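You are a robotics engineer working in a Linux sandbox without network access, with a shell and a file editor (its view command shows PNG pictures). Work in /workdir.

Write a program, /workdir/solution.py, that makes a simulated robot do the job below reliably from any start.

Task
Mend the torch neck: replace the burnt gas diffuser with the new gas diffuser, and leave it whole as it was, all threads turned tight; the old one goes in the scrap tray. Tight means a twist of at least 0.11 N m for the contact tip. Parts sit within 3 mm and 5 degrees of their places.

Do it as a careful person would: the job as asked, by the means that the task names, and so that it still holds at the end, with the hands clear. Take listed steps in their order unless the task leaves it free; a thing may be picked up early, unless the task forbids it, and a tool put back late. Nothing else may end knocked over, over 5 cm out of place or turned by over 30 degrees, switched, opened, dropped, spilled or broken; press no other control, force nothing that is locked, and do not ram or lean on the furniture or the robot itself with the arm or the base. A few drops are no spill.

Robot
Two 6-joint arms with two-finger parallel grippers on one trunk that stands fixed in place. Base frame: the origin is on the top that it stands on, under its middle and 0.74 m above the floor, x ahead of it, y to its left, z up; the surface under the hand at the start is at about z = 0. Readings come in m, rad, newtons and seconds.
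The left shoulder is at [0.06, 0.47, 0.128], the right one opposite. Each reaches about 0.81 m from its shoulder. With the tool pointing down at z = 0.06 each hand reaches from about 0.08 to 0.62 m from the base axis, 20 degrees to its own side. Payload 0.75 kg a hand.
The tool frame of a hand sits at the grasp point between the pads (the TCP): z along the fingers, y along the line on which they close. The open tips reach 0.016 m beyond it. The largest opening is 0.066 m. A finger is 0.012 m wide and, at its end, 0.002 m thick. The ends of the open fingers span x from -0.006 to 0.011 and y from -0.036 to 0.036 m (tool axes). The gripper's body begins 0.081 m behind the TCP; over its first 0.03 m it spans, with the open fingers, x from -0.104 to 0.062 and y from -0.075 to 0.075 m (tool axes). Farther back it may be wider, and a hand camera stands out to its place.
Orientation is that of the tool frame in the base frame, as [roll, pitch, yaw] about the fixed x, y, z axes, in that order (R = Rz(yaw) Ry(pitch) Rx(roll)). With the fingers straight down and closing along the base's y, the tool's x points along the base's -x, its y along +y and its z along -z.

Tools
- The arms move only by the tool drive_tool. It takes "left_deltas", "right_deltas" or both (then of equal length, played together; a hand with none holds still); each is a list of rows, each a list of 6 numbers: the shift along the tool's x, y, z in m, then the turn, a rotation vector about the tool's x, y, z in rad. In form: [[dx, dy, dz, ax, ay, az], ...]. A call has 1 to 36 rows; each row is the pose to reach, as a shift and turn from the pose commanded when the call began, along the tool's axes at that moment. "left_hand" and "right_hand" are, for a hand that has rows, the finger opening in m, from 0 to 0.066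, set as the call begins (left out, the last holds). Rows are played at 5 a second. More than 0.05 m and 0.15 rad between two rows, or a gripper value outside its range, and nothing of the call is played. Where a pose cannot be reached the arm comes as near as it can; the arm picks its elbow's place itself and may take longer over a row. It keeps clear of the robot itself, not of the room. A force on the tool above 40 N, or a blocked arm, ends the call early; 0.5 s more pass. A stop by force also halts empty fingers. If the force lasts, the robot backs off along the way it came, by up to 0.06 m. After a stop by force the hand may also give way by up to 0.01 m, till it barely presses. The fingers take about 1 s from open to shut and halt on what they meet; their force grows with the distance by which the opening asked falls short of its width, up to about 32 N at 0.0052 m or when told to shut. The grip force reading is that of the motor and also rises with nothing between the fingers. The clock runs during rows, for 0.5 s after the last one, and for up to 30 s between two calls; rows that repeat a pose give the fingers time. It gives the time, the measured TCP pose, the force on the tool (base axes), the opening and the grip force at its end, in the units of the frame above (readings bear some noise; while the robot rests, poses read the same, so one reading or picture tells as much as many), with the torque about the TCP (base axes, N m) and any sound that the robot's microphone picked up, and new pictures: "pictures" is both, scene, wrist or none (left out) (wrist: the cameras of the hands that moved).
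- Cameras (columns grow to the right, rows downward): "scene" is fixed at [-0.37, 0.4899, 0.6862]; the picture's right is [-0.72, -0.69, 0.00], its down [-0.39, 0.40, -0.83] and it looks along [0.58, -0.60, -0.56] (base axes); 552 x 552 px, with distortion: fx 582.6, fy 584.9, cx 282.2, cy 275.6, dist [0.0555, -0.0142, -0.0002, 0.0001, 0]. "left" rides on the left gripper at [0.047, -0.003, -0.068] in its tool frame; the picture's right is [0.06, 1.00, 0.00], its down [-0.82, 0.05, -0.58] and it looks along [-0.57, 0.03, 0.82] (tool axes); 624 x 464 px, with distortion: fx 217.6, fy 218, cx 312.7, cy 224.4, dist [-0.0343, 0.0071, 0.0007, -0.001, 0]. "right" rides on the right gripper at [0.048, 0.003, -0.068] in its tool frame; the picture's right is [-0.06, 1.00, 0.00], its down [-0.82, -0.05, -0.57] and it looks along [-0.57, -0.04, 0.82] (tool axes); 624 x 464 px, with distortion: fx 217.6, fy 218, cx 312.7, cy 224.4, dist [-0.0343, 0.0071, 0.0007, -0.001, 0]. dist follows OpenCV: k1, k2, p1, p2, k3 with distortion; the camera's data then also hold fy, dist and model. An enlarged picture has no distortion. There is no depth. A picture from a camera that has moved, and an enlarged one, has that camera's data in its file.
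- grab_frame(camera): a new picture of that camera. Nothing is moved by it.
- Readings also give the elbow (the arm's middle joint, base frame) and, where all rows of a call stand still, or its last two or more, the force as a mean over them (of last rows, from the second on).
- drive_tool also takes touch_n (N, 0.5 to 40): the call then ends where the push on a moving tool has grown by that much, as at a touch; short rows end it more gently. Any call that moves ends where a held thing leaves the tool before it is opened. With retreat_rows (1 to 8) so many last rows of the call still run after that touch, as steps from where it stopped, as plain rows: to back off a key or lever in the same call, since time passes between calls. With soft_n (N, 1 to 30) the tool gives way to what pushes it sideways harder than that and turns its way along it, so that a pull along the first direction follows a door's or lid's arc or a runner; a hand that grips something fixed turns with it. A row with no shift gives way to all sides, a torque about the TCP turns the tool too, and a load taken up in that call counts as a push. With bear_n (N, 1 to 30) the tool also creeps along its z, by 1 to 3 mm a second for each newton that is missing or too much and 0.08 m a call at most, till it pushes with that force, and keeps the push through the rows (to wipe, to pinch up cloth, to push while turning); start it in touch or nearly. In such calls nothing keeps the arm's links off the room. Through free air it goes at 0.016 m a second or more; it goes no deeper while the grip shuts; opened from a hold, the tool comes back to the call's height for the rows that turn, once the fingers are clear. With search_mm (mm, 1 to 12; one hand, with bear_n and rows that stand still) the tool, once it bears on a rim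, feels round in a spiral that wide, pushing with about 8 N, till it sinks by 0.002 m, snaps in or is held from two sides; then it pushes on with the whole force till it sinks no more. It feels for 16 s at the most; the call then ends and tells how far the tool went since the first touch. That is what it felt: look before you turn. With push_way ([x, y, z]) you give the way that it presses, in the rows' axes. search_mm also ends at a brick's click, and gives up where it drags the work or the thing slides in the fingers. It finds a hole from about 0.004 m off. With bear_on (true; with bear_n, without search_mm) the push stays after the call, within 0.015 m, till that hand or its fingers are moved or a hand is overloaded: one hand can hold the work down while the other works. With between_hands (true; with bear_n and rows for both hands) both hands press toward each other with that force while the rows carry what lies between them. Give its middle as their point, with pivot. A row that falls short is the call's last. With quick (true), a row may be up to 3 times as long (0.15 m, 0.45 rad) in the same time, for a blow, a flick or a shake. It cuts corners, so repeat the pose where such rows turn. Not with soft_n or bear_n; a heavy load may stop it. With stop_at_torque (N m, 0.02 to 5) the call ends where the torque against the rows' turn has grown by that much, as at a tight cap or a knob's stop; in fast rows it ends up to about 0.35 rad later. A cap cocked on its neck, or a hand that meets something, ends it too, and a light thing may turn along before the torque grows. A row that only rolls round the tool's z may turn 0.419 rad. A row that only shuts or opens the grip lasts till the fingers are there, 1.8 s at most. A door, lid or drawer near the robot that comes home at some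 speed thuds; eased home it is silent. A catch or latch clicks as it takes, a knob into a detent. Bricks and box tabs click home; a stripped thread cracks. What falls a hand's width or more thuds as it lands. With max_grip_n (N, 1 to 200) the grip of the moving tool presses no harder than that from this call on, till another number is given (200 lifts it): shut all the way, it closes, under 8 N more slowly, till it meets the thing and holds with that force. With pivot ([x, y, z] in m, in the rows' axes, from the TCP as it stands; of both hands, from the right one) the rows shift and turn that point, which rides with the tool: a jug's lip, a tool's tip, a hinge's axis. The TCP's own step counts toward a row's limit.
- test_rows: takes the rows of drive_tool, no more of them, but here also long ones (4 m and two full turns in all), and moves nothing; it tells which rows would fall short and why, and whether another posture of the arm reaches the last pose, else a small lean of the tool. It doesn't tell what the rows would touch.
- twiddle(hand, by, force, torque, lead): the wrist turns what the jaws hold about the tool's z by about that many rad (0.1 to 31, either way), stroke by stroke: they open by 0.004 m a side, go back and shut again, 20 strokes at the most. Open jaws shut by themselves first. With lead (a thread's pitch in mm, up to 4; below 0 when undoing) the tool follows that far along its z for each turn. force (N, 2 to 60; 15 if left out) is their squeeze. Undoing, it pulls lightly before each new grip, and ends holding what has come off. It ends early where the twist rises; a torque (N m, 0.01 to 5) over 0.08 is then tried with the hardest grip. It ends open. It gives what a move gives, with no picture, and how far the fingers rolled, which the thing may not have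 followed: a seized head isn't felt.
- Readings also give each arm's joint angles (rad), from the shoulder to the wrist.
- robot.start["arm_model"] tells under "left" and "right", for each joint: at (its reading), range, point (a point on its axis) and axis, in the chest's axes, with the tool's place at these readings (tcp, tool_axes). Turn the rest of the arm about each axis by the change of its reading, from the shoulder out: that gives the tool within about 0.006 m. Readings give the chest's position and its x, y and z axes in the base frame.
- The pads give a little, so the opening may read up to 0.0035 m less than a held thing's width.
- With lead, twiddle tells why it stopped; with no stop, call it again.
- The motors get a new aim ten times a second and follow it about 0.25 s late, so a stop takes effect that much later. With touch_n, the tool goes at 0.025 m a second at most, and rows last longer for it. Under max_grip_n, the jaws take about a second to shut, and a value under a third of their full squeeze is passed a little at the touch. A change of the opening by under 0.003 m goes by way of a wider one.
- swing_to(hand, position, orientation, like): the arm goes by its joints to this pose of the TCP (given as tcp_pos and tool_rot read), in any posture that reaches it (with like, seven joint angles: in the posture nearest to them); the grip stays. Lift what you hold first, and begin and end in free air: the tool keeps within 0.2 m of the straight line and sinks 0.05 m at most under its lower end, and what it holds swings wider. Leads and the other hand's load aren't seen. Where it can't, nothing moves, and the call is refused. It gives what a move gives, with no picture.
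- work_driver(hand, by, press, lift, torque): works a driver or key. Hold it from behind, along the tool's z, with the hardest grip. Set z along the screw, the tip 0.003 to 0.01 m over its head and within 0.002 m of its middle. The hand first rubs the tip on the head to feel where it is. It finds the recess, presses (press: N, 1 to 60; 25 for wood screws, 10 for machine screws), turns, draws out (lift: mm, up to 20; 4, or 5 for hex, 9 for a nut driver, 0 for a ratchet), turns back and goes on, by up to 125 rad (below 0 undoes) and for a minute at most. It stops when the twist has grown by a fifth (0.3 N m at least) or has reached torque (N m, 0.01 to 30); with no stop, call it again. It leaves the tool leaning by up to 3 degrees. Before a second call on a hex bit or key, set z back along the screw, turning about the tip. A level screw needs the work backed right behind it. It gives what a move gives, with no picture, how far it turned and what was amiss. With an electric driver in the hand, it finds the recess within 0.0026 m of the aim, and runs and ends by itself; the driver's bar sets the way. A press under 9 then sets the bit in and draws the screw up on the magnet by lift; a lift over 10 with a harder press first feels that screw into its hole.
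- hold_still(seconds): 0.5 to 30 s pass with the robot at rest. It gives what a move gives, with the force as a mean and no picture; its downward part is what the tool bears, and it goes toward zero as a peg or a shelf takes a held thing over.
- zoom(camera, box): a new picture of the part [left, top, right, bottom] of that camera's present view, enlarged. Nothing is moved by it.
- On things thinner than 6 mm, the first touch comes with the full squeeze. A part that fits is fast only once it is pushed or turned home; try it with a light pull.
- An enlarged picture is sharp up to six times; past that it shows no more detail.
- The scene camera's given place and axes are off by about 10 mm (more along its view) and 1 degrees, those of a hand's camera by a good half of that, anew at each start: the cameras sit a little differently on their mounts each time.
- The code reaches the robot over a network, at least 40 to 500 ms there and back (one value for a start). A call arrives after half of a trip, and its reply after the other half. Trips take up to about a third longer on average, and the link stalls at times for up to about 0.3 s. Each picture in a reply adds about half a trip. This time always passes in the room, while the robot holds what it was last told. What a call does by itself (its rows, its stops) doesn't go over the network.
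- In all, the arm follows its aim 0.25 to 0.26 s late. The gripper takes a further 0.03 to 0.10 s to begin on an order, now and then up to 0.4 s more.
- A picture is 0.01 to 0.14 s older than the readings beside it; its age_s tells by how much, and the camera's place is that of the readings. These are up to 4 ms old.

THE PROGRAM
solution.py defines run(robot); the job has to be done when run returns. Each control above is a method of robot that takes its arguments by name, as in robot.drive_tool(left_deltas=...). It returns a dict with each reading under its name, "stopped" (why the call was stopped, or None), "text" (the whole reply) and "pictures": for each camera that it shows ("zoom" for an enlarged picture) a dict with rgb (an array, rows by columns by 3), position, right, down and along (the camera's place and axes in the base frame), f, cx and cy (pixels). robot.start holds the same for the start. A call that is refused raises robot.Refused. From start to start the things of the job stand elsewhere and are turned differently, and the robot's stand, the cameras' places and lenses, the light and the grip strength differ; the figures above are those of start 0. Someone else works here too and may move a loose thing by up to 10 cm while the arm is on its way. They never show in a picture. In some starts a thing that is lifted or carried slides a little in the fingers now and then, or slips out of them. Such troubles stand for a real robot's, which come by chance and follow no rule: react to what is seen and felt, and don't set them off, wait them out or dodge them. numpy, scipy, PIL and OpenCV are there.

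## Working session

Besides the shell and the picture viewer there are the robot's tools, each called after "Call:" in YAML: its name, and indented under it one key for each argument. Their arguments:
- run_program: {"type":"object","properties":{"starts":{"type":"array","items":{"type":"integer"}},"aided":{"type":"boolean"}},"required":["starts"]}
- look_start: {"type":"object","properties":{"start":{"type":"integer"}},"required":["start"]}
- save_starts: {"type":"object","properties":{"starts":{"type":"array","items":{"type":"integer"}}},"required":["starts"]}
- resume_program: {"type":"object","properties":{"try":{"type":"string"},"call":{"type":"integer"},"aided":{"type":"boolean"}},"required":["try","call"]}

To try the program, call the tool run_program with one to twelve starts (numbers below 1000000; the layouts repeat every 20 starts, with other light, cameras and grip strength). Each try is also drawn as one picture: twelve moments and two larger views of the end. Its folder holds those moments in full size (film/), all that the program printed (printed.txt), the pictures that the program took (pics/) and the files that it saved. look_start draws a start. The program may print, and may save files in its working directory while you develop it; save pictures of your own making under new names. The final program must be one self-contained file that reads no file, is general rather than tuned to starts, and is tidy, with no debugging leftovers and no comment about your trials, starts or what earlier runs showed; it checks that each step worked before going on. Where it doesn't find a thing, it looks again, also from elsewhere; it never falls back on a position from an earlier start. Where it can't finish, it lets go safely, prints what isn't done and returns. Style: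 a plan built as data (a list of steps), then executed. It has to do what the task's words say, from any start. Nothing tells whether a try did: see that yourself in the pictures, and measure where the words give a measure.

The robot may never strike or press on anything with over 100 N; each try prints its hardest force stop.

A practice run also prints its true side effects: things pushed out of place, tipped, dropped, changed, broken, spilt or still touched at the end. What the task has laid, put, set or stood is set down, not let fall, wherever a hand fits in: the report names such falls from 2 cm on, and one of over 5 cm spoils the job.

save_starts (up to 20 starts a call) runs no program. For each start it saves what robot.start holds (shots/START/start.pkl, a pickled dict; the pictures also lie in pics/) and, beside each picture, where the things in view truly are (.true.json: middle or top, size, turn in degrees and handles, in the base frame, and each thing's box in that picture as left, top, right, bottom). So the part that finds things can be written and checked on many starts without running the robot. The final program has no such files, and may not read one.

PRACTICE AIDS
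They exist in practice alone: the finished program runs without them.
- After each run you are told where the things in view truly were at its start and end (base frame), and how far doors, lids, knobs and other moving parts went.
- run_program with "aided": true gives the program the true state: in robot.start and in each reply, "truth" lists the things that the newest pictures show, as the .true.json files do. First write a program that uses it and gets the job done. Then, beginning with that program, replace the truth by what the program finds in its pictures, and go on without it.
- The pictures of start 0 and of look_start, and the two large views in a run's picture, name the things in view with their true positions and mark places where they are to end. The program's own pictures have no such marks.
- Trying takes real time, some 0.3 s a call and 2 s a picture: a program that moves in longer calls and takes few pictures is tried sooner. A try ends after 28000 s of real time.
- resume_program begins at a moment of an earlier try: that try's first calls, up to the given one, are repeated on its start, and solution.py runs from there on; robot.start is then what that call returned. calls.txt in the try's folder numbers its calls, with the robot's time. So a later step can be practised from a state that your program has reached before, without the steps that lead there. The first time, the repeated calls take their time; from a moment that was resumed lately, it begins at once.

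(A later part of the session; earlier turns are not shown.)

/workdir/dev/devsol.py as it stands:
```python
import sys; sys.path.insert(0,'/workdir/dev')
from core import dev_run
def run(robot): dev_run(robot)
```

Call:
run_program:
  starts: [140,141,142,143,144,145,146,147,148,149,150,151]

```text
start 140: the program ran to its end; ended at 818 s after 412 calls; force stops 0; side effects: none; picture: runs/071_start140/film.png
truly, at the start (base frame, m): gas diffuser middle [0.087, 0.031, 0.012], turned 157.0 degrees; contact tip middle [0.19, -0.06, 0.187], turned -90.0 degrees; gas shroud middle [0.19, -0.06, 0.171], turned -90.0 degrees; scrap tray top [0.14, 0.156, 0.004], turned -63.0 degrees; leaflet middle [0.368, -0.056, 0.133], turned -95.0 degrees; scrap tray middle [0.14, 0.156, 0.015], turned -63.0 degrees; clipboard middle [0.47, -0.5, 0.009], turned -86.0 degrees; tip block middle [0.189, -0.285, 0.01], turned -92.0 degrees
truly, at the end (base frame, m): gas diffuser middle [0.19, -0.06, 0.162], turned -164.0 degrees; contact tip middle [0.19, -0.06, 0.187], turned 127.0 degrees; gas shroud middle [0.19, -0.06, 0.171], turned -88.0 degrees; burnt gas diffuser middle [0.143, 0.155, 0.016], turned -168.0 degrees; scrap tray top [0.14, 0.156, 0.004], turned -63.0 degrees; tip block middle [0.189, -0.285, 0.01], turned -92.0 degrees; clipboard middle [0.47, -0.5, 0.009], turned -86.0 degrees; scrap tray middle [0.14, 0.156, 0.015], turned -63.0 degrees; leaflet middle [0.368, -0.056, 0.133], turned -95.0 degrees
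look the table over
take the shroud off and stand it aside
get the new diffuser within reach
unscrew the contact tip
take the burnt diffuser off
put the new diffuser on
screw the contact tip in tight
put the shroud on
see the burnt diffuser into the scrap tray
take the hands clear
Done: the torch neck is whole with its new diffuser, and the burnt one is in the scrap tray.

start 141: the program ran to its end; ended at 671 s after 403 calls; force stops 0; side effects: none; picture: runs/071_start141/film.png
truly, at the start (base frame, m): gas diffuser middle [0.17, -0.079, 0.012], turned -43.0 degrees; contact tip middle [0.24, -0.06, 0.187], turned -90.0 degrees; gas shroud middle [0.24, -0.06, 0.171], turned -90.0 degrees; scrap tray top [0.164, 0.15, 0.004], turned -83.0 degrees; tip block middle [0.124, -0.232, 0.01], turned -55.0 degrees; leaflet middle [0.535, -0.04, 0.133], turned -82.0 degrees
truly, at the end (base frame, m): gas diffuser middle [0.24, -0.06, 0.162], turned -91.0 degrees; contact tip middle [0.24, -0.06, 0.187], turned 130.0 degrees; gas shroud middle [0.24, -0.06, 0.171], turned -45.0 degrees; burnt gas diffuser middle [0.168, 0.153, 0.016], turned -8.0 degrees; scrap tray top [0.164, 0.149, 0.004], turned -83.0 degrees; tip block middle [0.124, -0.232, 0.01], turned -55.0 degrees; clipboard middle [0.52, -0.5, 0.009], turned -86.0 degrees; scrap tray middle [0.164, 0.149, 0.015], turned -83.0 degrees
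look the table over
take the shroud off and stand it aside
get the new diffuser within reach
unscrew the contact tip
take the burnt diffuser off
put the new diffuser on
screw the contact tip in tight
put the shroud on
see the burnt diffuser into the scrap tray
take the hands clear
Done: the torch neck is whole with its new diffuser, and the burnt one is in the scrap tray.

start 142: the program ran to its end; ended at 743 s after 412 calls; force stops 2, the hardest at 40 N; side effects: none; picture: runs/071_start142/film.png
truly, at the start (base frame, m): gas diffuser middle [0.118, -0.215, 0.012], turned 131.0 degrees; contact tip middle [0.29, -0.01, 0.187], turned -90.0 degrees; gas shroud middle [0.29, -0.01, 0.171], turned -90.0 degrees; scrap tray top [0.254, 0.243, 0.004], turned -106.0 degrees; tip block middle [0.357, -0.241, 0.01], turned -83.0 degrees; scrap tray middle [0.254, 0.243, 0.015], turned -106.0 degrees; clipboard middle [0.57, -0.45, 0.009], turned -86.0 degrees
truly, at the end (base frame, m): gas diffuser middle [0.29, -0.01, 0.162], turned 134.0 degrees; contact tip middle [0.29, -0.01, 0.187], turned 130.0 degrees; gas shroud middle [0.29, -0.01, 0.171], turned -120.0 degrees; burnt gas diffuser middle [0.258, 0.244, 0.016], turned -48.0 degrees; scrap tray top [0.255, 0.242, 0.004], turned -106.0 degrees; scrap tray middle [0.255, 0.242, 0.015], turned -106.0 degrees; tip block middle [0.357, -0.241, 0.01], turned -83.0 degrees; clipboard middle [0.57, -0.45, 0.009], turned -86.0 degrees
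look the table over
take the shroud off and stand it aside
get the new diffuser within reach
unscrew the contact tip
take the burnt diffuser off
put the new diffuser on
screw the contact tip in tight
put the shroud on
see the burnt diffuser into the scrap tray
take the hands clear
Done: the torch neck is whole with its new diffuser, and the burnt one is in the scrap tray.

start 143: the program ran to its end; ended at 698 s after 409 calls; force stops 0; side effects: none; picture: runs/071_start143/film.png
truly, at the start (base frame, m): gas diffuser middle [0.195, -0.118, 0.012], turned -118.0 degrees; contact tip middle [0.24, -0.06, 0.187], turned -90.0 degrees; gas shroud middle [0.24, -0.06, 0.171], turned -90.0 degrees; scrap tray top [0.234, 0.196, 0.004], turned -97.0 degrees; leaflet middle [0.427, -0.129, 0.133], turned -89.0 degrees; tip block middle [0.061, -0.279, 0.01], turned -114.0 degrees
truly, at the end (base frame, m): gas diffuser middle [0.24, -0.06, 0.162], turned -135.0 degrees; contact tip middle [0.24, -0.06, 0.187], turned 131.0 degrees; gas shroud middle [0.24, -0.06, 0.171], turned -149.0 degrees; burnt gas diffuser middle [0.23, 0.199, 0.016], turned -23.0 degrees; scrap tray top [0.234, 0.195, 0.004], turned -97.0 degrees; scrap tray middle [0.234, 0.195, 0.015], turned -97.0 degrees; tip block middle [0.061, -0.279, 0.01], turned -114.0 degrees; clipboard middle [0.52, -0.5, 0.009], turned -86.0 degrees; leaflet middle [0.427, -0.129, 0.133], turned -89.0 degrees
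look the table over
take the shroud off and stand it aside
get the new diffuser within reach
unscrew the contact tip
take the burnt diffuser off
put the new diffuser on
  trouble: the new diffuser is not where it was
screw the contact tip in tight
put the shroud on
see the burnt diffuser into the scrap tray
take the hands clear
Done: the torch neck is whole with its new diffuser, and the burnt one is in the scrap tray.

start 144: the program ran to its end; ended at 797 s after 450 calls; force stops 0; side effects: none; picture: runs/071_start144/film.png
truly, at the start (base frame, m): gas diffuser middle [0.167, -0.071, 0.012], turned 136.0 degrees; gas shroud middle [0.19, 0.04, 0.171], turned -90.0 degrees; scrap tray top [0.074, 0.166, 0.004], turned -130.0 degrees; clipboard middle [0.47, -0.4, 0.009], turned -86.0 degrees; scrap tray middle [0.074, 0.166, 0.015], turned -130.0 degrees
truly, at the end (base frame, m): gas shroud middle [0.19, 0.04, 0.171], turned -120.0 degrees; burnt gas diffuser middle [0.07, 0.169, 0.016], turned 46.0 degrees; scrap tray top [0.074, 0.165, 0.004], turned -130.0 degrees; clipboard middle [0.47, -0.4, 0.009], turned -86.0 degrees; scrap tray middle [0.074, 0.165, 0.015], turned -130.0 degrees; tip block middle [0.068, -0.115, 0.01], turned -63.0 degrees; leaflet middle [0.482, -0.041, 0.133], turned -93.0 degrees
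look the table over
take the shroud off and stand it aside
get the new diffuser within reach
unscrew the contact tip
take the burnt diffuser off
put the new diffuser on
screw the contact tip in tight
put the shroud on
see the burnt diffuser into the scrap tray
  trouble: the burnt diffuser is not where it was
take the hands clear
Done: the torch neck is whole with its new diffuser, and the burnt one is in the scrap tray.

start 145: the program ran to its end; ended at 757 s after 450 calls; force stops 0; side effects: none; picture: runs/071_start145/film.png
truly, at the start (base frame, m): gas diffuser middle [0.019, -0.242, 0.012], turned -170.0 degrees; gas shroud middle [0.09, -0.06, 0.171], turned -90.0 degrees; scrap tray top [0.052, 0.17, 0.004], turned -98.0 degrees; clipboard middle [0.37, -0.5, 0.009], turned -86.0 degrees; tip block middle [0.064, -0.341, 0.01], turned -96.0 degrees; leaflet middle [0.326, 0.033, 0.133], turned -104.0 degrees
truly, at the end (base frame, m): gas diffuser middle [0.09, -0.06, 0.162], turned 86.0 degrees; contact tip middle [0.09, -0.06, 0.187], turned 128.0 degrees; gas shroud middle [0.09, -0.06, 0.171], turned -75.0 degrees; burnt gas diffuser middle [0.048, 0.173, 0.016], turned -24.0 degrees; scrap tray top [0.052, 0.169, 0.004], turned -98.0 degrees; clipboard middle [0.37, -0.5, 0.009], turned -86.0 degrees; tip block middle [0.064, -0.341, 0.01], turned -96.0 degrees; scrap tray middle [0.052, 0.169, 0.015], turned -98.0 degrees; leaflet middle [0.326, 0.033, 0.133], turned -104.0 degrees
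look the table over
take the shroud off and stand it aside
get the new diffuser within reach
unscrew the contact tip
take the burnt diffuser off
put the new diffuser on
screw the contact tip in tight
put the shroud on
see the burnt diffuser into the scrap tray
take the hands clear
Done: the torch neck is whole with its new diffuser, and the burnt one is in the scrap tray.

start 146: the program ran to its end; ended at 805 s after 402 calls; force stops 0; side effects: none; picture: runs/071_start146/film.png
truly, at the start (base frame, m): gas diffuser middle [0.185, -0.097, 0.012], turned -70.0 degrees; contact tip middle [0.19, -0.01, 0.187], turned -90.0 degrees; gas shroud middle [0.19, -0.01, 0.171], turned -90.0 degrees; scrap tray top [0.089, 0.209, 0.004], turned -59.0 degrees; leaflet middle [0.417, -0.001, 0.133], turned -103.0 degrees; clipboard middle [0.47, -0.45, 0.009], turned -86.0 degrees; tip block middle [0.136, -0.289, 0.01], turned -75.0 degrees; scrap tray middle [0.089, 0.209, 0.015], turned -59.0 degrees
truly, at the end (base frame, m): gas diffuser middle [0.189, -0.011, 0.162], turned -146.0 degrees; contact tip middle [0.19, -0.01, 0.187], turned 130.0 degrees; gas shroud middle [0.19, -0.01, 0.171], turned 91.0 degrees; tip block middle [0.136, -0.289, 0.01], turned -75.0 degrees; clipboard middle [0.47, -0.45, 0.009], turned -86.0 degrees; scrap tray middle [0.089, 0.207, 0.015], turned -59.0 degrees; leaflet middle [0.417, -0.001, 0.133], turned -103.0 degrees
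look the table over
take the shroud off and stand it aside
get the new diffuser within reach
unscrew the contact tip
take the burnt diffuser off
put the new diffuser on
screw the contact tip in tight
put the shroud on
see the burnt diffuser into the scrap tray
take the hands clear
Done: the torch neck is whole with its new diffuser, and the burnt one is in the scrap tray.

start 147: the program ran to its end; ended at 947 s after 612 calls; force stops 0; side effects: none; picture: runs/071_start147/film.png
truly, at the start (base frame, m): gas diffuser middle [0.301, 0.107, 0.012], turned -116.0 degrees; contact tip middle [0.24, 0.04, 0.187], turned -90.0 degrees; gas shroud middle [0.24, 0.04, 0.171], turned -90.0 degrees; scrap tray top [0.148, 0.288, 0.004], turned -101.0 degrees; scrap tray middle [0.148, 0.288, 0.015], turned -101.0 degrees; leaflet middle [0.469, 0.087, 0.133], turned -78.0 degrees; clipboard middle [0.52, -0.4, 0.009], turned -86.0 degrees
truly, at the end (base frame, m): contact tip middle [0.24, 0.04, 0.187], turned 129.0 degrees; gas shroud middle [0.24, 0.04, 0.171], turned 90.0 degrees; burnt gas diffuser middle [0.153, 0.283, 0.016], turned 139.0 degrees; scrap tray top [0.148, 0.288, 0.004], turned -101.0 degrees; scrap tray middle [0.148, 0.288, 0.015], turned -101.0 degrees; clipboard middle [0.52, -0.4, 0.009], turned -86.0 degrees; tip block middle [0.222, -0.108, 0.01], turned -81.0 degrees; leaflet middle [0.469, 0.087, 0.133], turned -78.0 degrees
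look the table over
take the shroud off and stand it aside
get the new diffuser within reach
  trouble: the new diffuser is not where it was
unscrew the contact tip
take the burnt diffuser off
put the new diffuser on
screw the contact tip in tight
put the shroud on
see the burnt diffuser into the scrap tray
take the hands clear
Done: the torch neck is whole with its new diffuser, and the burnt one is in the scrap tray.

start 148: the program ran to its end; ended at 990 s after 544 calls; force stops 0; side effects: none; picture: runs/071_start148/film.png
truly, at the start (base frame, m): gas diffuser middle [0.12, -0.065, 0.012], turned -33.0 degrees; contact tip middle [0.14, -0.01, 0.187], turned -90.0 degrees; gas shroud middle [0.14, -0.01, 0.171], turned -90.0 degrees; scrap tray top [0.08, 0.194, 0.004], turned -86.0 degrees; leaflet middle [0.379, 0.101, 0.133], turned -90.0 degrees; clipboard middle [0.42, -0.45, 0.009], turned -86.0 degrees; scrap tray middle [0.08, 0.194, 0.015], turned -86.0 degrees
truly, at the end (base frame, m): gas diffuser middle [0.14, -0.01, 0.162], turned 7.0 degrees; contact tip middle [0.14, -0.01, 0.187], turned 127.0 degrees; gas shroud middle [0.14, -0.01, 0.171], turned -30.0 degrees; burnt gas diffuser middle [0.077, 0.195, 0.016], turned 169.0 degrees; scrap tray top [0.08, 0.194, 0.004], turned -86.0 degrees; clipboard middle [0.42, -0.45, 0.009], turned -86.0 degrees; scrap tray middle [0.08, 0.194, 0.015], turned -86.0 degrees; tip block middle [0.085, -0.172, 0.01], turned -53.0 degrees; leaflet middle [0.379, 0.101, 0.133], turned -90.0 degrees
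look the table over
take the shroud off and stand it aside
get the new diffuser within reach
unscrew the contact tip
take the burnt diffuser off
put the new diffuser on
screw the contact tip in tight
put the shroud on
see the burnt diffuser into the scrap tray
take the hands clear
Done: the torch neck is whole with its new diffuser, and the burnt one is in the scrap tray.

start 149: the program ran to its end; ended at 662 s after 401 calls; force stops 0; side effects: none; picture: runs/071_start149/film.png
truly, at the start (base frame, m): gas diffuser middle [0.199, -0.113, 0.012], turned 75.0 degrees; contact tip middle [0.34, -0.06, 0.187], turned -90.0 degrees; gas shroud middle [0.34, -0.06, 0.171], turned -90.0 degrees; scrap tray top [0.294, 0.186, 0.004], turned -72.0 degrees; scrap tray middle [0.294, 0.186, 0.015], turned -72.0 degrees; tip block middle [0.177, -0.24, 0.01], turned -97.0 degrees; leaflet middle [0.552, 0.007, 0.133], turned -73.0 degrees
truly, at the end (base frame, m): gas diffuser middle [0.34, -0.061, 0.162], turned 89.0 degrees; contact tip middle [0.34, -0.06, 0.187], turned 131.0 degrees; gas shroud middle [0.34, -0.06, 0.171], turned -91.0 degrees; burnt gas diffuser middle [0.3, 0.189, 0.016], turned -14.0 degrees; scrap tray top [0.296, 0.185, 0.004], turned -73.0 degrees; tip block middle [0.177, -0.24, 0.01], turned -97.0 degrees; scrap tray middle [0.296, 0.185, 0.015], turned -73.0 degrees; clipboard middle [0.62, -0.5, 0.009], turned -86.0 degrees
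look the table over
take the shroud off and stand it aside
get the new diffuser within reach
unscrew the contact tip
take the burnt diffuser off
put the new diffuser on
screw the contact tip in tight
put the shroud on
see the burnt diffuser into the scrap tray
take the hands clear
Done: the torch neck is whole with its new diffuser, and the burnt one is in the scrap tray.

start 150: the program ran to its end; ended at 769 s after 443 calls; force stops 0; side effects: none; picture: runs/071_start150/film.png
truly, at the start (base frame, m): gas diffuser middle [0.151, -0.056, 0.012], turned 128.0 degrees; contact tip middle [0.24, -0.06, 0.187], turned -90.0 degrees; gas shroud middle [0.24, -0.06, 0.171], turned -90.0 degrees; scrap tray top [0.233, 0.162, 0.004], turned -70.0 degrees; scrap tray middle [0.233, 0.162, 0.015], turned -70.0 degrees; leaflet middle [0.519, -0.108, 0.133], turned -86.0 degrees; tip block middle [0.071, -0.303, 0.01], turned -116.0 degrees
truly, at the end (base frame, m): gas diffuser middle [0.24, -0.06, 0.162], turned 111.0 degrees; contact tip middle [0.24, -0.06, 0.187], turned 128.0 degrees; gas shroud middle [0.24, -0.06, 0.171], turned -90.0 degrees; burnt gas diffuser middle [0.227, 0.163, 0.016], turned 5.0 degrees; scrap tray top [0.233, 0.162, 0.004], turned -70.0 degrees; tip block middle [0.071, -0.303, 0.01], turned -116.0 degrees; scrap tray middle [0.233, 0.162, 0.015], turned -70.0 degrees; clipboard middle [0.52, -0.5, 0.009], turned -86.0 degrees; leaflet middle [0.519, -0.108, 0.133], turned -86.0 degrees
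look the table over
take the shroud off and stand it aside
get the new diffuser within reach
unscrew the contact tip
take the burnt diffuser off
put the new diffuser on
screw the contact tip in tight
put the shroud on
see the burnt diffuser into the scrap tray
take the hands clear
Done: the torch neck is whole with its new diffuser, and the burnt one is in the scrap tray.

start 151: the program ran to its end; ended at 814 s after 496 calls; force stops 0; side effects: none; picture: runs/071_start151/film.png
truly, at the start (base frame, m): gas diffuser middle [0.234, -0.116, 0.012], turned 88.0 degrees; contact tip middle [0.24, -0.06, 0.187], turned -90.0 degrees; gas shroud middle [0.24, -0.06, 0.171], turned -90.0 degrees; scrap tray top [0.154, 0.193, 0.004], turned -86.0 degrees; leaflet middle [0.455, 0.042, 0.133], turned -73.0 degrees; tip block middle [0.181, -0.297, 0.01], turned -72.0 degrees
truly, at the end (base frame, m): gas diffuser middle [0.24, -0.06, 0.162], turned 12.0 degrees; contact tip middle [0.24, -0.06, 0.187], turned 128.0 degrees; gas shroud middle [0.24, -0.06, 0.171], turned -91.0 degrees; burnt gas diffuser middle [0.148, 0.2, 0.016], turned -26.0 degrees; scrap tray top [0.154, 0.192, 0.004], turned -86.0 degrees; tip block middle [0.181, -0.297, 0.01], turned -72.0 degrees; scrap tray middle [0.154, 0.192, 0.015], turned -86.0 degrees; clipboard middle [0.52, -0.5, 0.009], turned -86.0 degrees; leaflet middle [0.455, 0.042, 0.133], turned -73.0 degrees
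look the table over
take the shroud off and stand it aside
get the new diffuser within reach
unscrew the contact tip
take the burnt diffuser off
put the new diffuser on
screw the contact tip in tight
put the shroud on
see the burnt diffuser into the scrap tray
take the hands clear
Done: the torch neck is whole with its new diffuser, and the burnt one is in the scrap tray.
```

View /workdir/runs/071_start146/film.png

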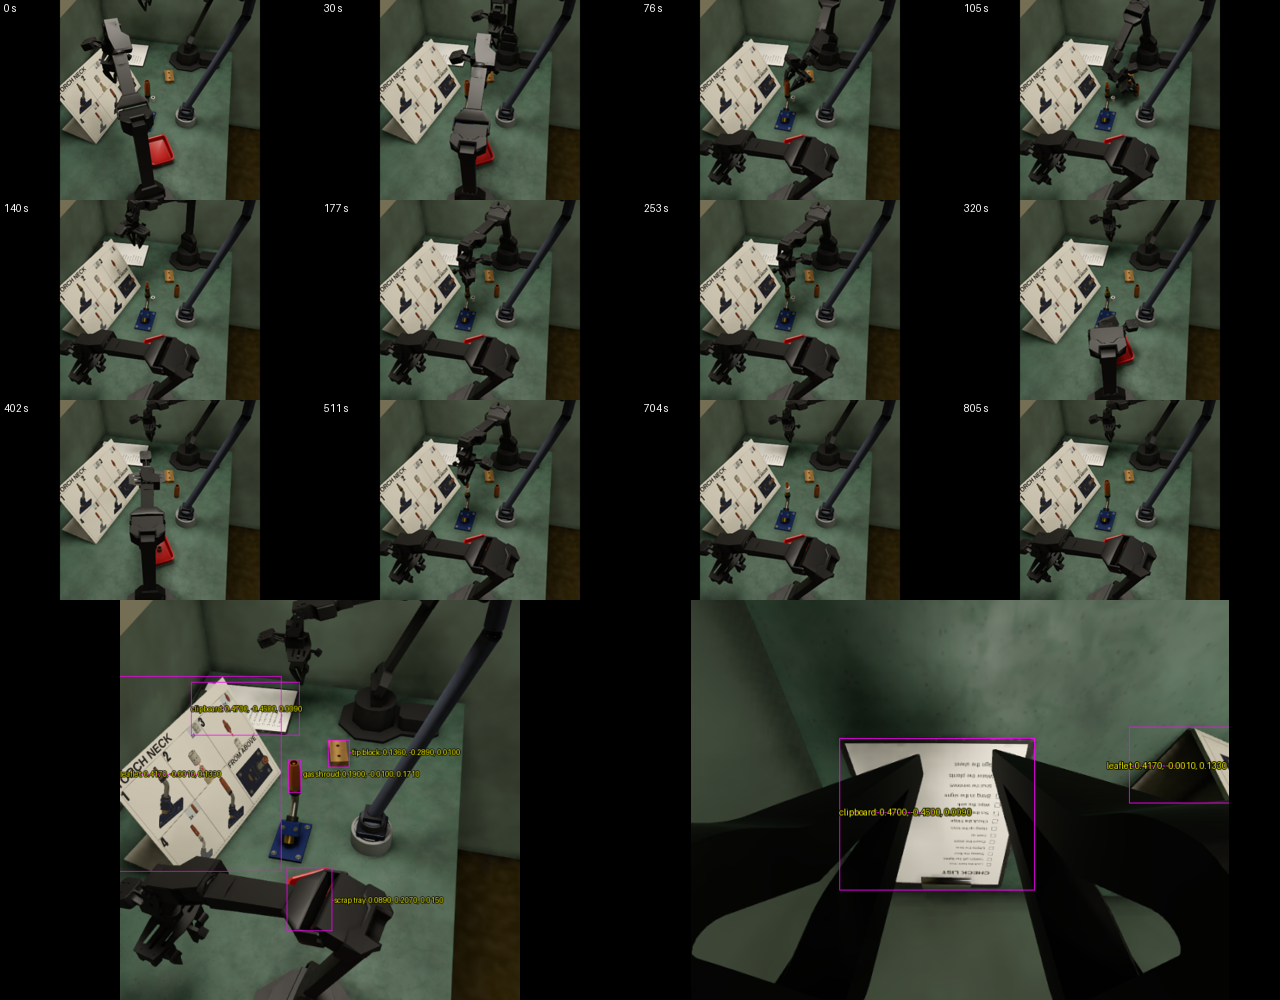

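```bash
cd /workdir; ls runs/071_start146 runs/071_start146/film; ls runs/071_start146/pics | tail -8; grep -n -i "stop" runs/071_start142/calls.txt | grep -v stop_at | head; sed -n 1,5p runs/071_start142/calls.txt | cut -c1-200
```

```text
runs/071_start146:
calls.txt
film
film.png
pics
printed.txt
solution.py

runs/071_start146/film:
00_0s.png
01_30s.png
02_76s.png
03_105s.png
04_140s.png
05_177s.png
06_253s.png
07_320s.png
08_402s.png
09_511s.png
10_704s.png
11_805s.png
442_zoom.json
442_zoom.png
443_zoom.json
443_zoom.png
447_zoom.json
447_zoom.png
448_zoom.json
448_zoom.png
1 6.4 s drive_tool
2 12.7 s drive_tool
3 14.2 s drive_tool
4 14.3 s zoom
5 15.9 s drive_tool
```

```bash
cd /workdir && cat > dev/sheet.py <<'E'
import sys,glob,cv2,numpy as np,os
rows=[]
for spec in sys.argv[1:]:
    run,a,b,step=spec.split(':')
    fs=sorted(glob.glob(f'/workdir/runs/{run}/pics/*.png'),key=lambda f:int(os.path.basename(f).split('_')[0]))
    fs=fs[int(a):(int(b) if b else None):int(step)][:8]
    ims=[]
    for f in fs:
        im=cv2.imread(f); im=(255*(im/255.)**0.65).astype('uint8'); im=cv2.resize(im,(200,150)); cv2.putText(im,run[-3:]+' '+os.path.basename(f)[:-4],(2,12),0,0.4,(255,255,0),1); ims.append(im)
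    while len(ims)<8: ims.append(np.zeros_like(ims[0]))
    rows.append(np.hstack(ims))
cv2.imwrite('/workdir/dev/a.png',np.vstack(rows))
E
python dev/sheet.py 071_start144:-48:-32:2 071_start144:-32:-16:2 071_start144:-16::2 071_start147:-40:-24:2 071_start147:-24:-8:2 071_start147:-8::1
```

```text
(no output)
```

View /workdir/dev/a.png

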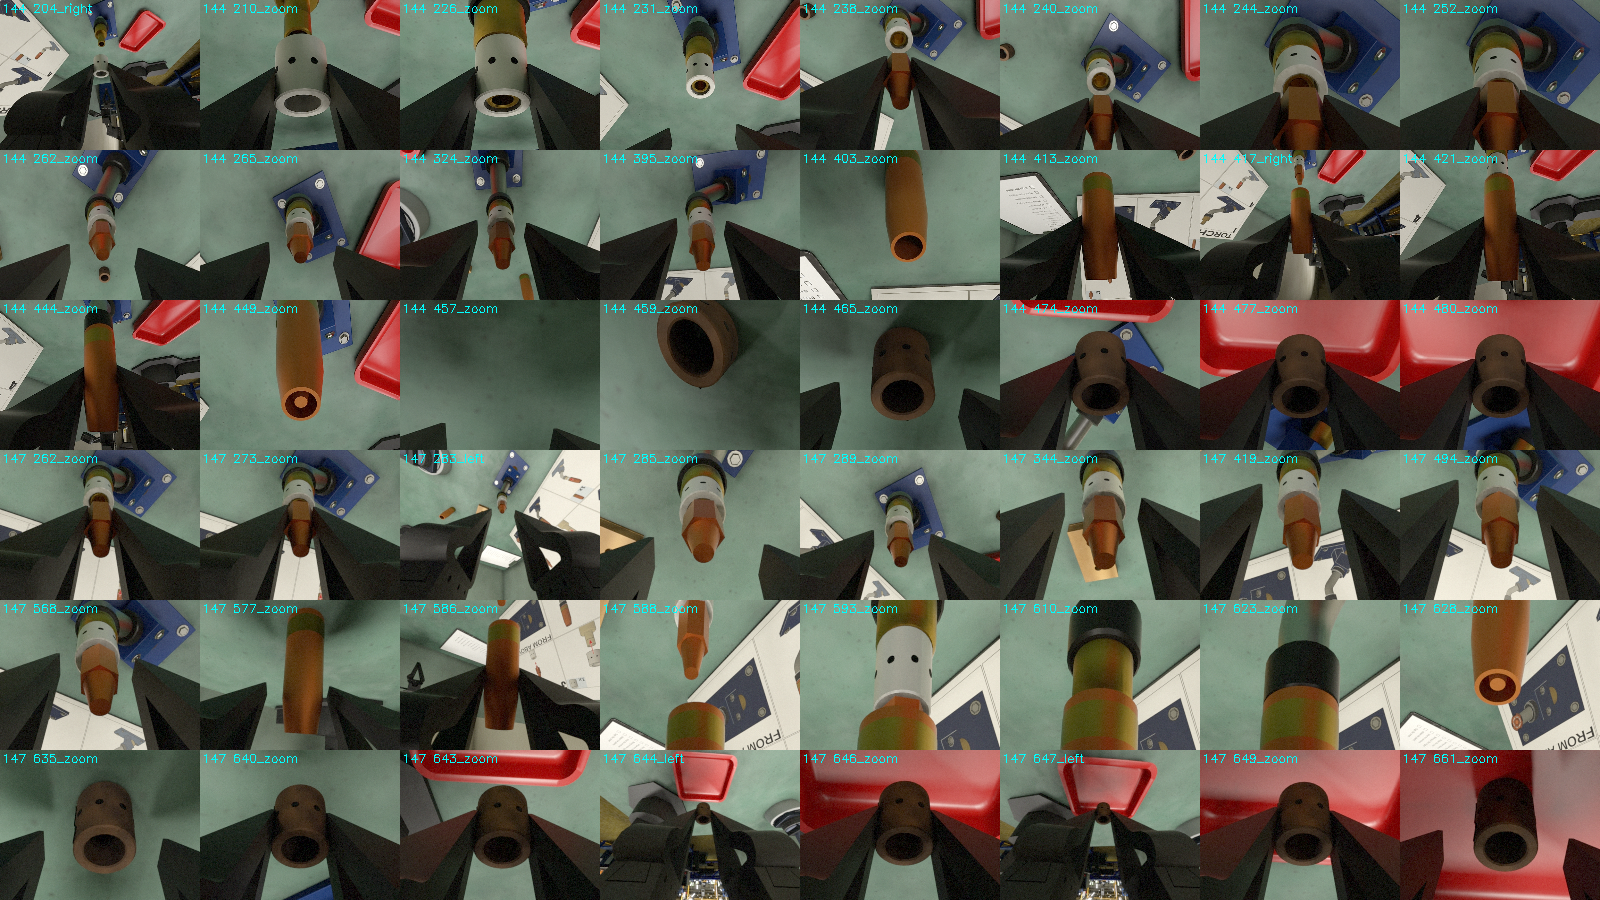

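```bash
cd /workdir && cp dev/devsol.py solution.py
```

```text
(no output)
```

Call:
run_program:
  starts: [142,152,153,154,155,156,157,158,159,162,167,173]

```text
start 142: the program ran to its end; ended at 705 s after 383 calls; force stops 0; side effects: none; picture: runs/072_start142/film.png
truly, at the start (base frame, m): gas diffuser middle [0.118, -0.215, 0.012], turned 131.0 degrees; contact tip middle [0.29, -0.01, 0.187], turned -90.0 degrees; gas shroud middle [0.29, -0.01, 0.171], turned -90.0 degrees; scrap tray top [0.254, 0.243, 0.004], turned -106.0 degrees; tip block middle [0.357, -0.241, 0.01], turned -83.0 degrees; scrap tray middle [0.254, 0.243, 0.015], turned -106.0 degrees; clipboard middle [0.57, -0.45, 0.009], turned -86.0 degrees
truly, at the end (base frame, m): gas diffuser middle [0.291, -0.011, 0.162], turned 158.0 degrees; contact tip middle [0.29, -0.01, 0.187], turned 116.0 degrees; gas shroud middle [0.29, -0.01, 0.171], turned -60.0 degrees; burnt gas diffuser middle [0.258, 0.244, 0.016], turned -46.0 degrees; scrap tray top [0.255, 0.241, 0.004], turned -106.0 degrees; scrap tray middle [0.255, 0.241, 0.015], turned -106.0 degrees; tip block middle [0.357, -0.241, 0.01], turned -83.0 degrees; clipboard middle [0.57, -0.45, 0.009], turned -86.0 degrees
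[34]   heard pop
[325]   twists 0.18 6 33.0
[372]   heard snap
[383]DONE 384 cpu 25

start 152: the program ran to its end; ended at 663 s after 405 calls; force stops 0; side effects: none; picture: runs/072_start152/film.png
truly, at the start (base frame, m): gas diffuser middle [0.308, 0.083, 0.012], turned -104.0 degrees; contact tip middle [0.24, -0.06, 0.187], turned -90.0 degrees; gas shroud middle [0.24, -0.06, 0.171], turned -90.0 degrees; scrap tray top [0.112, 0.162, 0.004], turned -112.0 degrees; scrap tray middle [0.112, 0.162, 0.015], turned -112.0 degrees; clipboard middle [0.52, -0.5, 0.009], turned -86.0 degrees; leaflet middle [0.562, 0.042, 0.133], turned -86.0 degrees
truly, at the end (base frame, m): gas diffuser middle [0.24, -0.061, 0.162], turned -151.0 degrees; contact tip middle [0.24, -0.06, 0.187], turned 129.0 degrees; gas shroud middle [0.24, -0.06, 0.171], turned -135.0 degrees; burnt gas diffuser middle [0.107, 0.163, 0.016], turned -38.0 degrees; scrap tray top [0.112, 0.161, 0.004], turned -112.0 degrees; clipboard middle [0.52, -0.5, 0.009], turned -86.0 degrees; tip block middle [0.095, -0.18, 0.01], turned -82.0 degrees; scrap tray middle [0.112, 0.161, 0.015], turned -112.0 degrees
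[38]   heard pop
[352]   twists 0.18 10 28.1
[395]   heard snap
[405]DONE 406 cpu 26

start 153: the program ran to its end; ended at 662 s after 386 calls; force stops 0; side effects: none; picture: runs/072_start153/film.png
truly, at the start (base frame, m): gas diffuser middle [0.125, -0.163, 0.012], turned 126.0 degrees; gas shroud middle [0.09, -0.01, 0.171], turned -90.0 degrees; scrap tray top [0.085, 0.235, 0.004], turned -77.0 degrees; clipboard middle [0.37, -0.45, 0.009], turned -86.0 degrees; leaflet middle [0.365, 0.009, 0.133], turned -83.0 degrees; scrap tray middle [0.085, 0.235, 0.015], turned -77.0 degrees
truly, at the end (base frame, m): gas diffuser middle [0.09, -0.011, 0.162], turned 154.0 degrees; contact tip middle [0.09, -0.01, 0.187], turned 131.0 degrees; gas shroud middle [0.09, -0.01, 0.171], turned -89.0 degrees; burnt gas diffuser middle [0.083, 0.236, 0.016], turned -92.0 degrees; scrap tray top [0.084, 0.233, 0.004], turned -77.0 degrees; clipboard middle [0.37, -0.45, 0.009], turned -86.0 degrees; scrap tray middle [0.084, 0.233, 0.015], turned -77.0 degrees; leaflet middle [0.365, 0.009, 0.133], turned -83.0 degrees
[36]   heard pop
[331]   twists 0.18 7 32.7
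[375]   heard snap
[386]DONE 387 cpu 26

start 154: the program ran to its end; ended at 721 s after 430 calls; force stops 0; side effects: none; picture: runs/072_start154/film.png
truly, at the start (base frame, m): gas diffuser middle [0.154, -0.02, 0.012], turned -147.0 degrees; contact tip middle [0.24, 0.04, 0.187], turned -90.0 degrees; gas shroud middle [0.24, 0.04, 0.171], turned -90.0 degrees; scrap tray top [0.187, 0.29, 0.004], turned -52.0 degrees; scrap tray middle [0.187, 0.29, 0.015], turned -52.0 degrees; leaflet middle [0.51, 0.142, 0.133], turned -79.0 degrees; clipboard middle [0.52, -0.4, 0.009], turned -86.0 degrees
truly, at the end (base frame, m): contact tip middle [0.24, 0.04, 0.187], turned 131.0 degrees; gas shroud middle [0.24, 0.04, 0.171], turned -31.0 degrees; burnt gas diffuser middle [0.184, 0.286, 0.016], turned 23.0 degrees; scrap tray top [0.188, 0.289, 0.004], turned -52.0 degrees; scrap tray middle [0.188, 0.289, 0.015], turned -52.0 degrees; clipboard middle [0.52, -0.4, 0.009], turned -86.0 degrees; leaflet middle [0.51, 0.142, 0.133], turned -79.0 degrees; tip block middle [0.065, -0.104, 0.01], turned -81.0 degrees
[42]   heard pop
[330]   twists 0.19 6 33.0
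[388]   heard snap
[430]DONE 431 cpu 27

start 155: the program ran to its end; ended at 1049 s after 538 calls; force stops 0; side effects: none; picture: runs/072_start155/film.png
truly, at the start (base frame, m): gas diffuser middle [0.187, -0.093, 0.012], turned -108.0 degrees; contact tip middle [0.24, -0.06, 0.187], turned -90.0 degrees; gas shroud middle [0.24, -0.06, 0.171], turned -90.0 degrees; scrap tray top [0.231, 0.16, 0.004], turned -120.0 degrees; leaflet middle [0.447, 0.066, 0.133], turned -85.0 degrees; tip block middle [0.09, -0.238, 0.01], turned -114.0 degrees
truly, at the end (base frame, m): gas diffuser middle [0.24, -0.061, 0.162], turned -103.0 degrees; contact tip middle [0.24, -0.06, 0.187], turned 126.0 degrees; gas shroud middle [0.24, -0.06, 0.171], turned 15.0 degrees; burnt gas diffuser middle [0.23, 0.163, 0.016], turned -46.0 degrees; scrap tray top [0.232, 0.158, 0.004], turned -120.0 degrees; tip block middle [0.09, -0.238, 0.01], turned -114.0 degrees; scrap tray middle [0.232, 0.158, 0.015], turned -120.0 degrees; clipboard middle [0.52, -0.5, 0.009], turned -86.0 degrees; leaflet middle [0.447, 0.066, 0.133], turned -85.0 degrees
[32]   heard pop
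[156]  trouble: the new diffuser is not where it was
[398]   twists 0.15 14 25.7
[473]   twists 0.17 14 25.8
[498]  trouble: the right camera does not show the torch clearly
[527]   heard snap
[538]DONE 539 cpu 30

start 156: the program ran to its end; ended at 705 s after 430 calls; force stops 0; side effects: none; picture: runs/072_start156/film.png
truly, at the start (base frame, m): gas diffuser middle [0.036, -0.102, 0.012], turned 131.0 degrees; contact tip middle [0.14, -0.06, 0.187], turned -90.0 degrees; gas shroud middle [0.14, -0.06, 0.171], turned -90.0 degrees; leaflet middle [0.423, -0.021, 0.133], turned -97.0 degrees
truly, at the end (base frame, m): gas diffuser middle [0.139, -0.059, 0.162], turned 98.0 degrees; contact tip middle [0.14, -0.06, 0.187], turned 131.0 degrees; gas shroud middle [0.14, -0.06, 0.171], turned -119.0 degrees; burnt gas diffuser middle [0.079, 0.193, 0.016], turned -174.0 degrees; clipboard middle [0.42, -0.5, 0.009], turned -86.0 degrees; tip block middle [0.069, -0.33, 0.01], turned -87.0 degrees; scrap tray middle [0.073, 0.191, 0.015], turned -84.0 degrees; leaflet middle [0.423, -0.021, 0.133], turned -97.0 degrees
[39]   heard pop
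[357]   twists 0.19 6 31.0
[422]   heard snap
[430]DONE 431 cpu 28

start 157: the program ran to its end; ended at 941 s after 459 calls; force stops 0; side effects: none; picture: runs/072_start157/film.png
truly, at the start (base frame, m): gas diffuser middle [0.163, -0.088, 0.012], turned -88.0 degrees; contact tip middle [0.24, 0.04, 0.187], turned -90.0 degrees; gas shroud middle [0.24, 0.04, 0.171], turned -90.0 degrees; scrap tray top [0.107, 0.151, 0.004], turned -123.0 degrees; leaflet middle [0.48, 0.093, 0.133], turned -106.0 degrees; scrap tray middle [0.107, 0.151, 0.015], turned -123.0 degrees; clipboard middle [0.52, -0.4, 0.009], turned -86.0 degrees; tip block middle [0.244, -0.206, 0.01], turned -98.0 degrees
truly, at the end (base frame, m): gas diffuser middle [0.24, 0.04, 0.162], turned -108.0 degrees; contact tip middle [0.24, 0.04, 0.187], turned 125.0 degrees; gas shroud middle [0.24, 0.04, 0.171], turned -113.0 degrees; burnt gas diffuser middle [0.105, 0.154, 0.016], turned -33.0 degrees; scrap tray top [0.107, 0.151, 0.004], turned -123.0 degrees; tip block middle [0.244, -0.206, 0.01], turned -98.0 degrees; clipboard middle [0.52, -0.4, 0.009], turned -86.0 degrees; scrap tray middle [0.107, 0.151, 0.015], turned -123.0 degrees; leaflet middle [0.48, 0.093, 0.133], turned -106.0 degrees
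[41]   heard pop
[374]   twists 0.16 14 29.5
[402]   twists 0.2 5 29.3
[446]   heard snap
[459]DONE 460 cpu 27

start 158: the program ran to its end; ended at 978 s after 589 calls; force stops 0; side effects: none; picture: runs/072_start158/film.png
truly, at the start (base frame, m): gas diffuser middle [0.088, -0.117, 0.012], turned -34.0 degrees; gas shroud middle [0.14, -0.06, 0.171], turned -90.0 degrees; scrap tray top [0.036, 0.158, 0.004], turned -83.0 degrees; leaflet middle [0.408, -0.049, 0.133], turned -106.0 degrees; tip block middle [0.081, -0.227, 0.01], turned -110.0 degrees
truly, at the end (base frame, m): gas diffuser middle [0.141, -0.06, 0.162], turned -51.0 degrees; contact tip middle [0.14, -0.06, 0.187], turned 128.0 degrees; gas shroud middle [0.14, -0.06, 0.171], turned 174.0 degrees; burnt gas diffuser middle [0.041, 0.16, 0.016], turned 170.0 degrees; scrap tray top [0.036, 0.157, 0.004], turned -83.0 degrees; clipboard middle [0.42, -0.5, 0.009], turned -86.0 degrees; tip block middle [0.081, -0.227, 0.01], turned -110.0 degrees; scrap tray middle [0.036, 0.157, 0.015], turned -83.0 degrees; leaflet middle [0.408, -0.049, 0.133], turned -106.0 degrees
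[34]   heard pop
[200]  trouble: the new diffuser is not where it was
[465]   twists 0.15 14 22.8
[537]   twists 0.14 14 22.8
[580]   heard snap
[589]DONE 590 cpu 35

start 159: the program ran to its end; ended at 719 s after 382 calls; force stops 0; side effects: none; picture: runs/072_start159/film.png
truly, at the start (base frame, m): gas diffuser middle [0.208, -0.043, 0.012], turned -83.0 degrees; contact tip middle [0.34, -0.06, 0.187], turned -90.0 degrees; gas shroud middle [0.34, -0.06, 0.171], turned -90.0 degrees; scrap tray top [0.206, 0.084, 0.004], turned -115.0 degrees; tip block middle [0.319, -0.275, 0.01], turned -81.0 degrees
truly, at the end (base frame, m): gas diffuser middle [0.34, -0.061, 0.162], turned -129.0 degrees; contact tip middle [0.34, -0.06, 0.187], turned 130.0 degrees; gas shroud middle [0.34, -0.06, 0.171], turned -115.0 degrees; burnt gas diffuser middle [0.205, 0.087, 0.016], turned -56.0 degrees; scrap tray top [0.206, 0.083, 0.004], turned -115.0 degrees; tip block middle [0.319, -0.275, 0.01], turned -81.0 degrees; scrap tray middle [0.206, 0.083, 0.015], turned -115.0 degrees; clipboard middle [0.62, -0.5, 0.009], turned -86.0 degrees
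[37]   heard pop
[322]   twists 0.2 6 33.0
[368]   heard snap
[382]DONE 383 cpu 25

start 162: the program ran to its end; ended at 671 s after 391 calls; force stops 0; side effects: none; picture: runs/072_start162/film.png
truly, at the start (base frame, m): gas diffuser middle [0.118, -0.215, 0.012], turned 131.0 degrees; contact tip middle [0.29, -0.01, 0.187], turned -90.0 degrees; gas shroud middle [0.29, -0.01, 0.171], turned -90.0 degrees; scrap tray top [0.254, 0.243, 0.004], turned -106.0 degrees; scrap tray middle [0.254, 0.243, 0.015], turned -106.0 degrees; tip block middle [0.357, -0.241, 0.01], turned -83.0 degrees; clipboard middle [0.57, -0.45, 0.009], turned -86.0 degrees; leaflet middle [0.544, -0.068, 0.133], turned -88.0 degrees
truly, at the end (base frame, m): gas diffuser middle [0.29, -0.01, 0.162], turned 157.0 degrees; contact tip middle [0.29, -0.01, 0.187], turned 100.0 degrees; gas shroud middle [0.29, -0.01, 0.171], turned -90.0 degrees; burnt gas diffuser middle [0.26, 0.244, 0.016], turned -45.0 degrees; scrap tray top [0.255, 0.242, 0.004], turned -106.0 degrees; scrap tray middle [0.255, 0.242, 0.015], turned -106.0 degrees; tip block middle [0.357, -0.241, 0.01], turned -83.0 degrees; clipboard middle [0.57, -0.45, 0.009], turned -86.0 degrees
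[32]   heard pop
[332]   twists 0.2 9 25.9
[379]   heard snap
[391]DONE 392 cpu 25

start 167: the program ran to its end; ended at 830 s after 434 calls; force stops 0; side effects: none; picture: runs/072_start167/film.png
truly, at the start (base frame, m): gas diffuser middle [0.301, 0.107, 0.012], turned -116.0 degrees; contact tip middle [0.24, 0.04, 0.187], turned -90.0 degrees; gas shroud middle [0.24, 0.04, 0.171], turned -90.0 degrees; scrap tray top [0.148, 0.288, 0.004], turned -101.0 degrees; scrap tray middle [0.148, 0.288, 0.015], turned -101.0 degrees; leaflet middle [0.469, 0.087, 0.133], turned -78.0 degrees; clipboard middle [0.52, -0.4, 0.009], turned -86.0 degrees
truly, at the end (base frame, m): contact tip middle [0.24, 0.04, 0.187], turned 131.0 degrees; gas shroud middle [0.24, 0.04, 0.171], turned 134.0 degrees; burnt gas diffuser middle [0.153, 0.29, 0.016], turned -146.0 degrees; scrap tray top [0.148, 0.288, 0.004], turned -101.0 degrees; scrap tray middle [0.148, 0.288, 0.015], turned -101.0 degrees; clipboard middle [0.52, -0.4, 0.009], turned -86.0 degrees; tip block middle [0.222, -0.108, 0.01], turned -81.0 degrees; leaflet middle [0.469, 0.087, 0.133], turned -78.0 degrees
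[39]   heard pop
[344]   twists 0.21 6 32.3
[391]   heard snap
[434]DONE 435 cpu 34

start 173: the program ran to its end; ended at 823 s after 408 calls; force stops 0; side effects: none; picture: runs/072_start173/film.png
truly, at the start (base frame, m): gas diffuser middle [0.125, -0.163, 0.012], turned 126.0 degrees; gas shroud middle [0.09, -0.01, 0.171], turned -90.0 degrees; scrap tray top [0.085, 0.235, 0.004], turned -77.0 degrees; leaflet middle [0.365, 0.009, 0.133], turned -83.0 degrees; clipboard middle [0.37, -0.45, 0.009], turned -86.0 degrees; scrap tray middle [0.085, 0.235, 0.015], turned -77.0 degrees
truly, at the end (base frame, m): gas diffuser middle [0.09, -0.011, 0.162], turned 162.0 degrees; contact tip middle [0.09, -0.01, 0.187], turned 129.0 degrees; gas shroud middle [0.09, -0.01, 0.171], turned -89.0 degrees; burnt gas diffuser middle [0.088, 0.232, 0.016], turned -122.0 degrees; scrap tray top [0.085, 0.234, 0.004], turned -77.0 degrees; clipboard middle [0.37, -0.45, 0.009], turned -86.0 degrees; scrap tray middle [0.085, 0.234, 0.015], turned -77.0 degrees; leaflet middle [0.365, 0.009, 0.133], turned -83.0 degrees
[47]   heard pop
[351]   twists 0.21 8 33.3
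[396]   heard snap
[408]DONE 409 cpu 26
```

```bash
cd /workdir; sed -n '/== 6/,/== 7/p' runs/072_start162/dbg.txt | cut -c1-200; cat dev/breakaway.py; cat dev/ty.py; grep -n "does not show" -B14 -A10 runs/072_start155/dbg.txt | cut -c1-160
```

```text
== 6 screw the contact tip in tight (call 199, cpu 15)
  [204] grip r sup 0.60/74 x -0.2 0.0 0.8 0.1 -0.8 -0.0
  [204] grip r sup 0.77/87 x -0.5 0.7 0.6 0.1 -0.4 -14.6
  [206] fix r sup 0.76/381 x -0.2 0.3 -0.2 0.1 0.1 -0.2
  [211] grip r sup 0.78/86 x 0.4 0.1 -0.8 0.2 0.3 0.1
  [212] fix r sup 0.71/109 x 0.5 -0.1 -0.3 0.0 -0.3 0.0
   foot [ -0.451  -0.698 182.24 ] [12.4 27.4 10.5]
  [217] grip r sup 0.83/82 x 0.4 -0.2 0.1 -0.1 0.7 0.1
  [218] fix r sup 0.86/82 x -0.2 -0.0 -0.4 -0.1 0.3 0.1
   foot [ -0.195  -0.365 170.119] [12.9 27.   9.8]
   turn 1.5707963267948966 0.08 None 0.0128
   pulled [0.009 0.1   0.004] 0.0128 [-13.  -22.4 -15.6] None
  [227] fix r sup 0.76/548 x 0.9 1.9 0.7 0.1 -0.0 -0.2
  [228] on torch tip r sup 0.84/118 x 0.0 -0.1 -0.2 0.0 0.0 -0.4
  [230] fix r sup 0.84/253 x 1.6 0.7 -0.1 0.1 -0.0 -0.0
  [232] fix r sup 0.83/263 x -0.0 -0.0 -0.1 0.0 0.0 -0.0
   turn 4.1887902047863905 0.08 None 0.0128
   turned 4.181162766005869 tip at 0.16961990486091333
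   turn 4.1887902047863905 0.08 None 0.0128
   turned 4.17812172545849 tip at 0.1687886939541054
   turn 4.1887902047863905 0.08 None 0.0128
   turned 4.183809859120118 tip at 0.16795635142906093
   turn 4.1887902047863905 0.08 None 0.0128
   turned 4.179297231675452 tip at 0.16712490666272165
   turn 4.1887902047863905 0.08 None 0.0128
   turned 4.178245102311525 tip at 0.16629367121086866
   turn 4.1887902047863905 0.08 stopped in row 29 (right hand): the torque grew by the amount asked; the commanded pose is now the measured one 0.0128
  [286] fix r sup 0.83/240 x 1.7 1.4 0.1 0.1 0.1 -0.0
  [287] on torch tip r sup 0.84/117 x -0.1 0.0 -0.1 0.0 0.0 1.1
   turned 3.3461987719270994 tip at 0.16557117389188797
   twists 0.2 9 25.9
   all [0.    0.07  0.092 0.107 0.132 0.138 0.172 0.148 0.198] friction 0.006
  [335] fix r sup 0.71/255 x 1.5 1.3 -0.3 0.1 0.2 -0.1
  [336] on torch tip r sup 0.91/96 x 0.1 -0.1 -0.1 -0.0 0.0 9.9
   turned 0.3852142667819889 tip at 0.16541065732769183
== 7 put the shroud on (call 337, cpu 22)
import sys; sys.path.insert(0,'/workdir/dev')
import core
from core import *
import builtins
RUN=open('/workdir/dev/tight_run.txt').read().strip()
def angle(job,arm):
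    r=job.robot.grab_frame(camera=arm.side)
    return [x for x in r['truth'] if x['name']=='contact tip'][0]['yaw']
def run(robot):
    job=core.start(robot,f'/workdir/runs/{RUN}/p7.pkl')
    core.print=lambda *a,**k: None
    tip=job.world.parts['tip']; arm=job.tip_arm
    tool,stroke=job.reach_round_tip(arm,undo=True)
    fr=0
    for a in (0.06,-0.06,0.06,-0.06):
        job.roll(arm,a); fr+=np.sign(a)*arm.twist()/4
    builtins.print('friction',round(fr,3),'tip',angle(job,arm))
    job.grip_flats(arm,tool); out=[f'grip {arm.twist():.2f}/{angle(job,arm):.0f}']
    for k in range(20):
        job.roll(arm,-0.03 if k<12 else -0.1); out.append(f'{-arm.twist()-fr:.2f}/{angle(job,arm):.0f}')
    builtins.print(' '.join(out)); arm.relax(); arm.fingers(tip.opening)
import sys,pickle,glob,numpy as np
for run in sys.argv[1:]:
    f=open(glob.glob(f'/workdir/runs/{run}*')[0]+'/log/fits.pkl','rb'); out=[]
    while True:
        try: e=pickle.load(f)
        except EOFError: break
        if e['tag']=='on torch tip': out.append(f"{e['call']}: {np.degrees(np.arctan2(e['pose'][1,0],e['pose'][0,0]))%60:.1f} z {e['pose'][2,3]*1e3:.2f}")
    print(run,' | '.join(out))
103-  [402] on torch tip r sup 0.91/94 x 0.2 -0.1 -0.0 -0.0 0.0 6.3
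104-   turned 0.3430193800360941 tip at 0.16526267381235202
105-   twists 0.17 14 25.8
106-   all [ 0.     0.118  0.135  0.141  0.163  0.132  0.166  0.148  0.136  0.048  0.13   0.147  0.056 -0.02 ] friction 0.028
107-  [476] fix r sup 0.69/219 x -0.1 0.1 -0.1 -0.0 0.0 -0.0
108-  [477] on torch tip r sup 0.89/96 x 0.2 -0.2 -0.1 -0.0 0.0 16.2
109-   turned 0.3397980281233637 tip at 0.16508721003599267
110-== 7 put the shroud on (call 478, cpu 26)
111-  [481] sight shroud r sup 0.99/103 x 3.5 1.5 -0.5 0.3 -0.0 -0.0
112-  [485] sight shroud r sup 0.85/133 x -0.3 0.5 0.2 -0.2 0.0 0.0
113-  [492] grip r sup 0.85/120 x -0.0 -0.0 0.6 0.0 0.4 -0.0
114-  [494] grip r sup 0.79/121 x 0.3 -0.2 -0.4 -0.0 0.3 -0.0
115-  [496] fix r sup 0.35/93 x -0.3 1.9 0.0 0.5 -0.1 -0.3
116-  [498] fix r sup 0.33/94 x 0.6 -0.3 -1.1 -0.2 -0.5 0.8
117:  trouble: the right camera does not show the torch clearly
118-  [500] grip r sup 0.79/119 x 0.2 0.7 -0.1 0.2 0.3 0.0
119-  [502] fix r sup 0.80/148 x -1.5 -0.1 1.4 -0.0 -0.1 0.1
120-  [506] grip r sup 0.75/119 x 0.2 0.3 -0.5 -0.5 0.1 0.0
121-  [507] fix r sup 0.82/19 x -0.3 -0.3 0.1 0.0 -0.0 -0.0
122-   foot [  0.917   1.409 181.371] [2.3 1.4 5.8]
123-   heard snap
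124-  [530] grip r sup 0.82/119 x 0.1 -0.2 0.2 0.2 1.5 -0.0
125-  [531] fix r sup 0.91/32 x 0.2 -0.0 -0.4 0.0 0.0 -0.1
126-   foot [ -0.068   0.102 131.62 ] [10.8  4.9 13. ]
127-  [535] fix r sup 0.98/83 x 0.5 0.2 0.1 0.0 -0.0 -0.0
```

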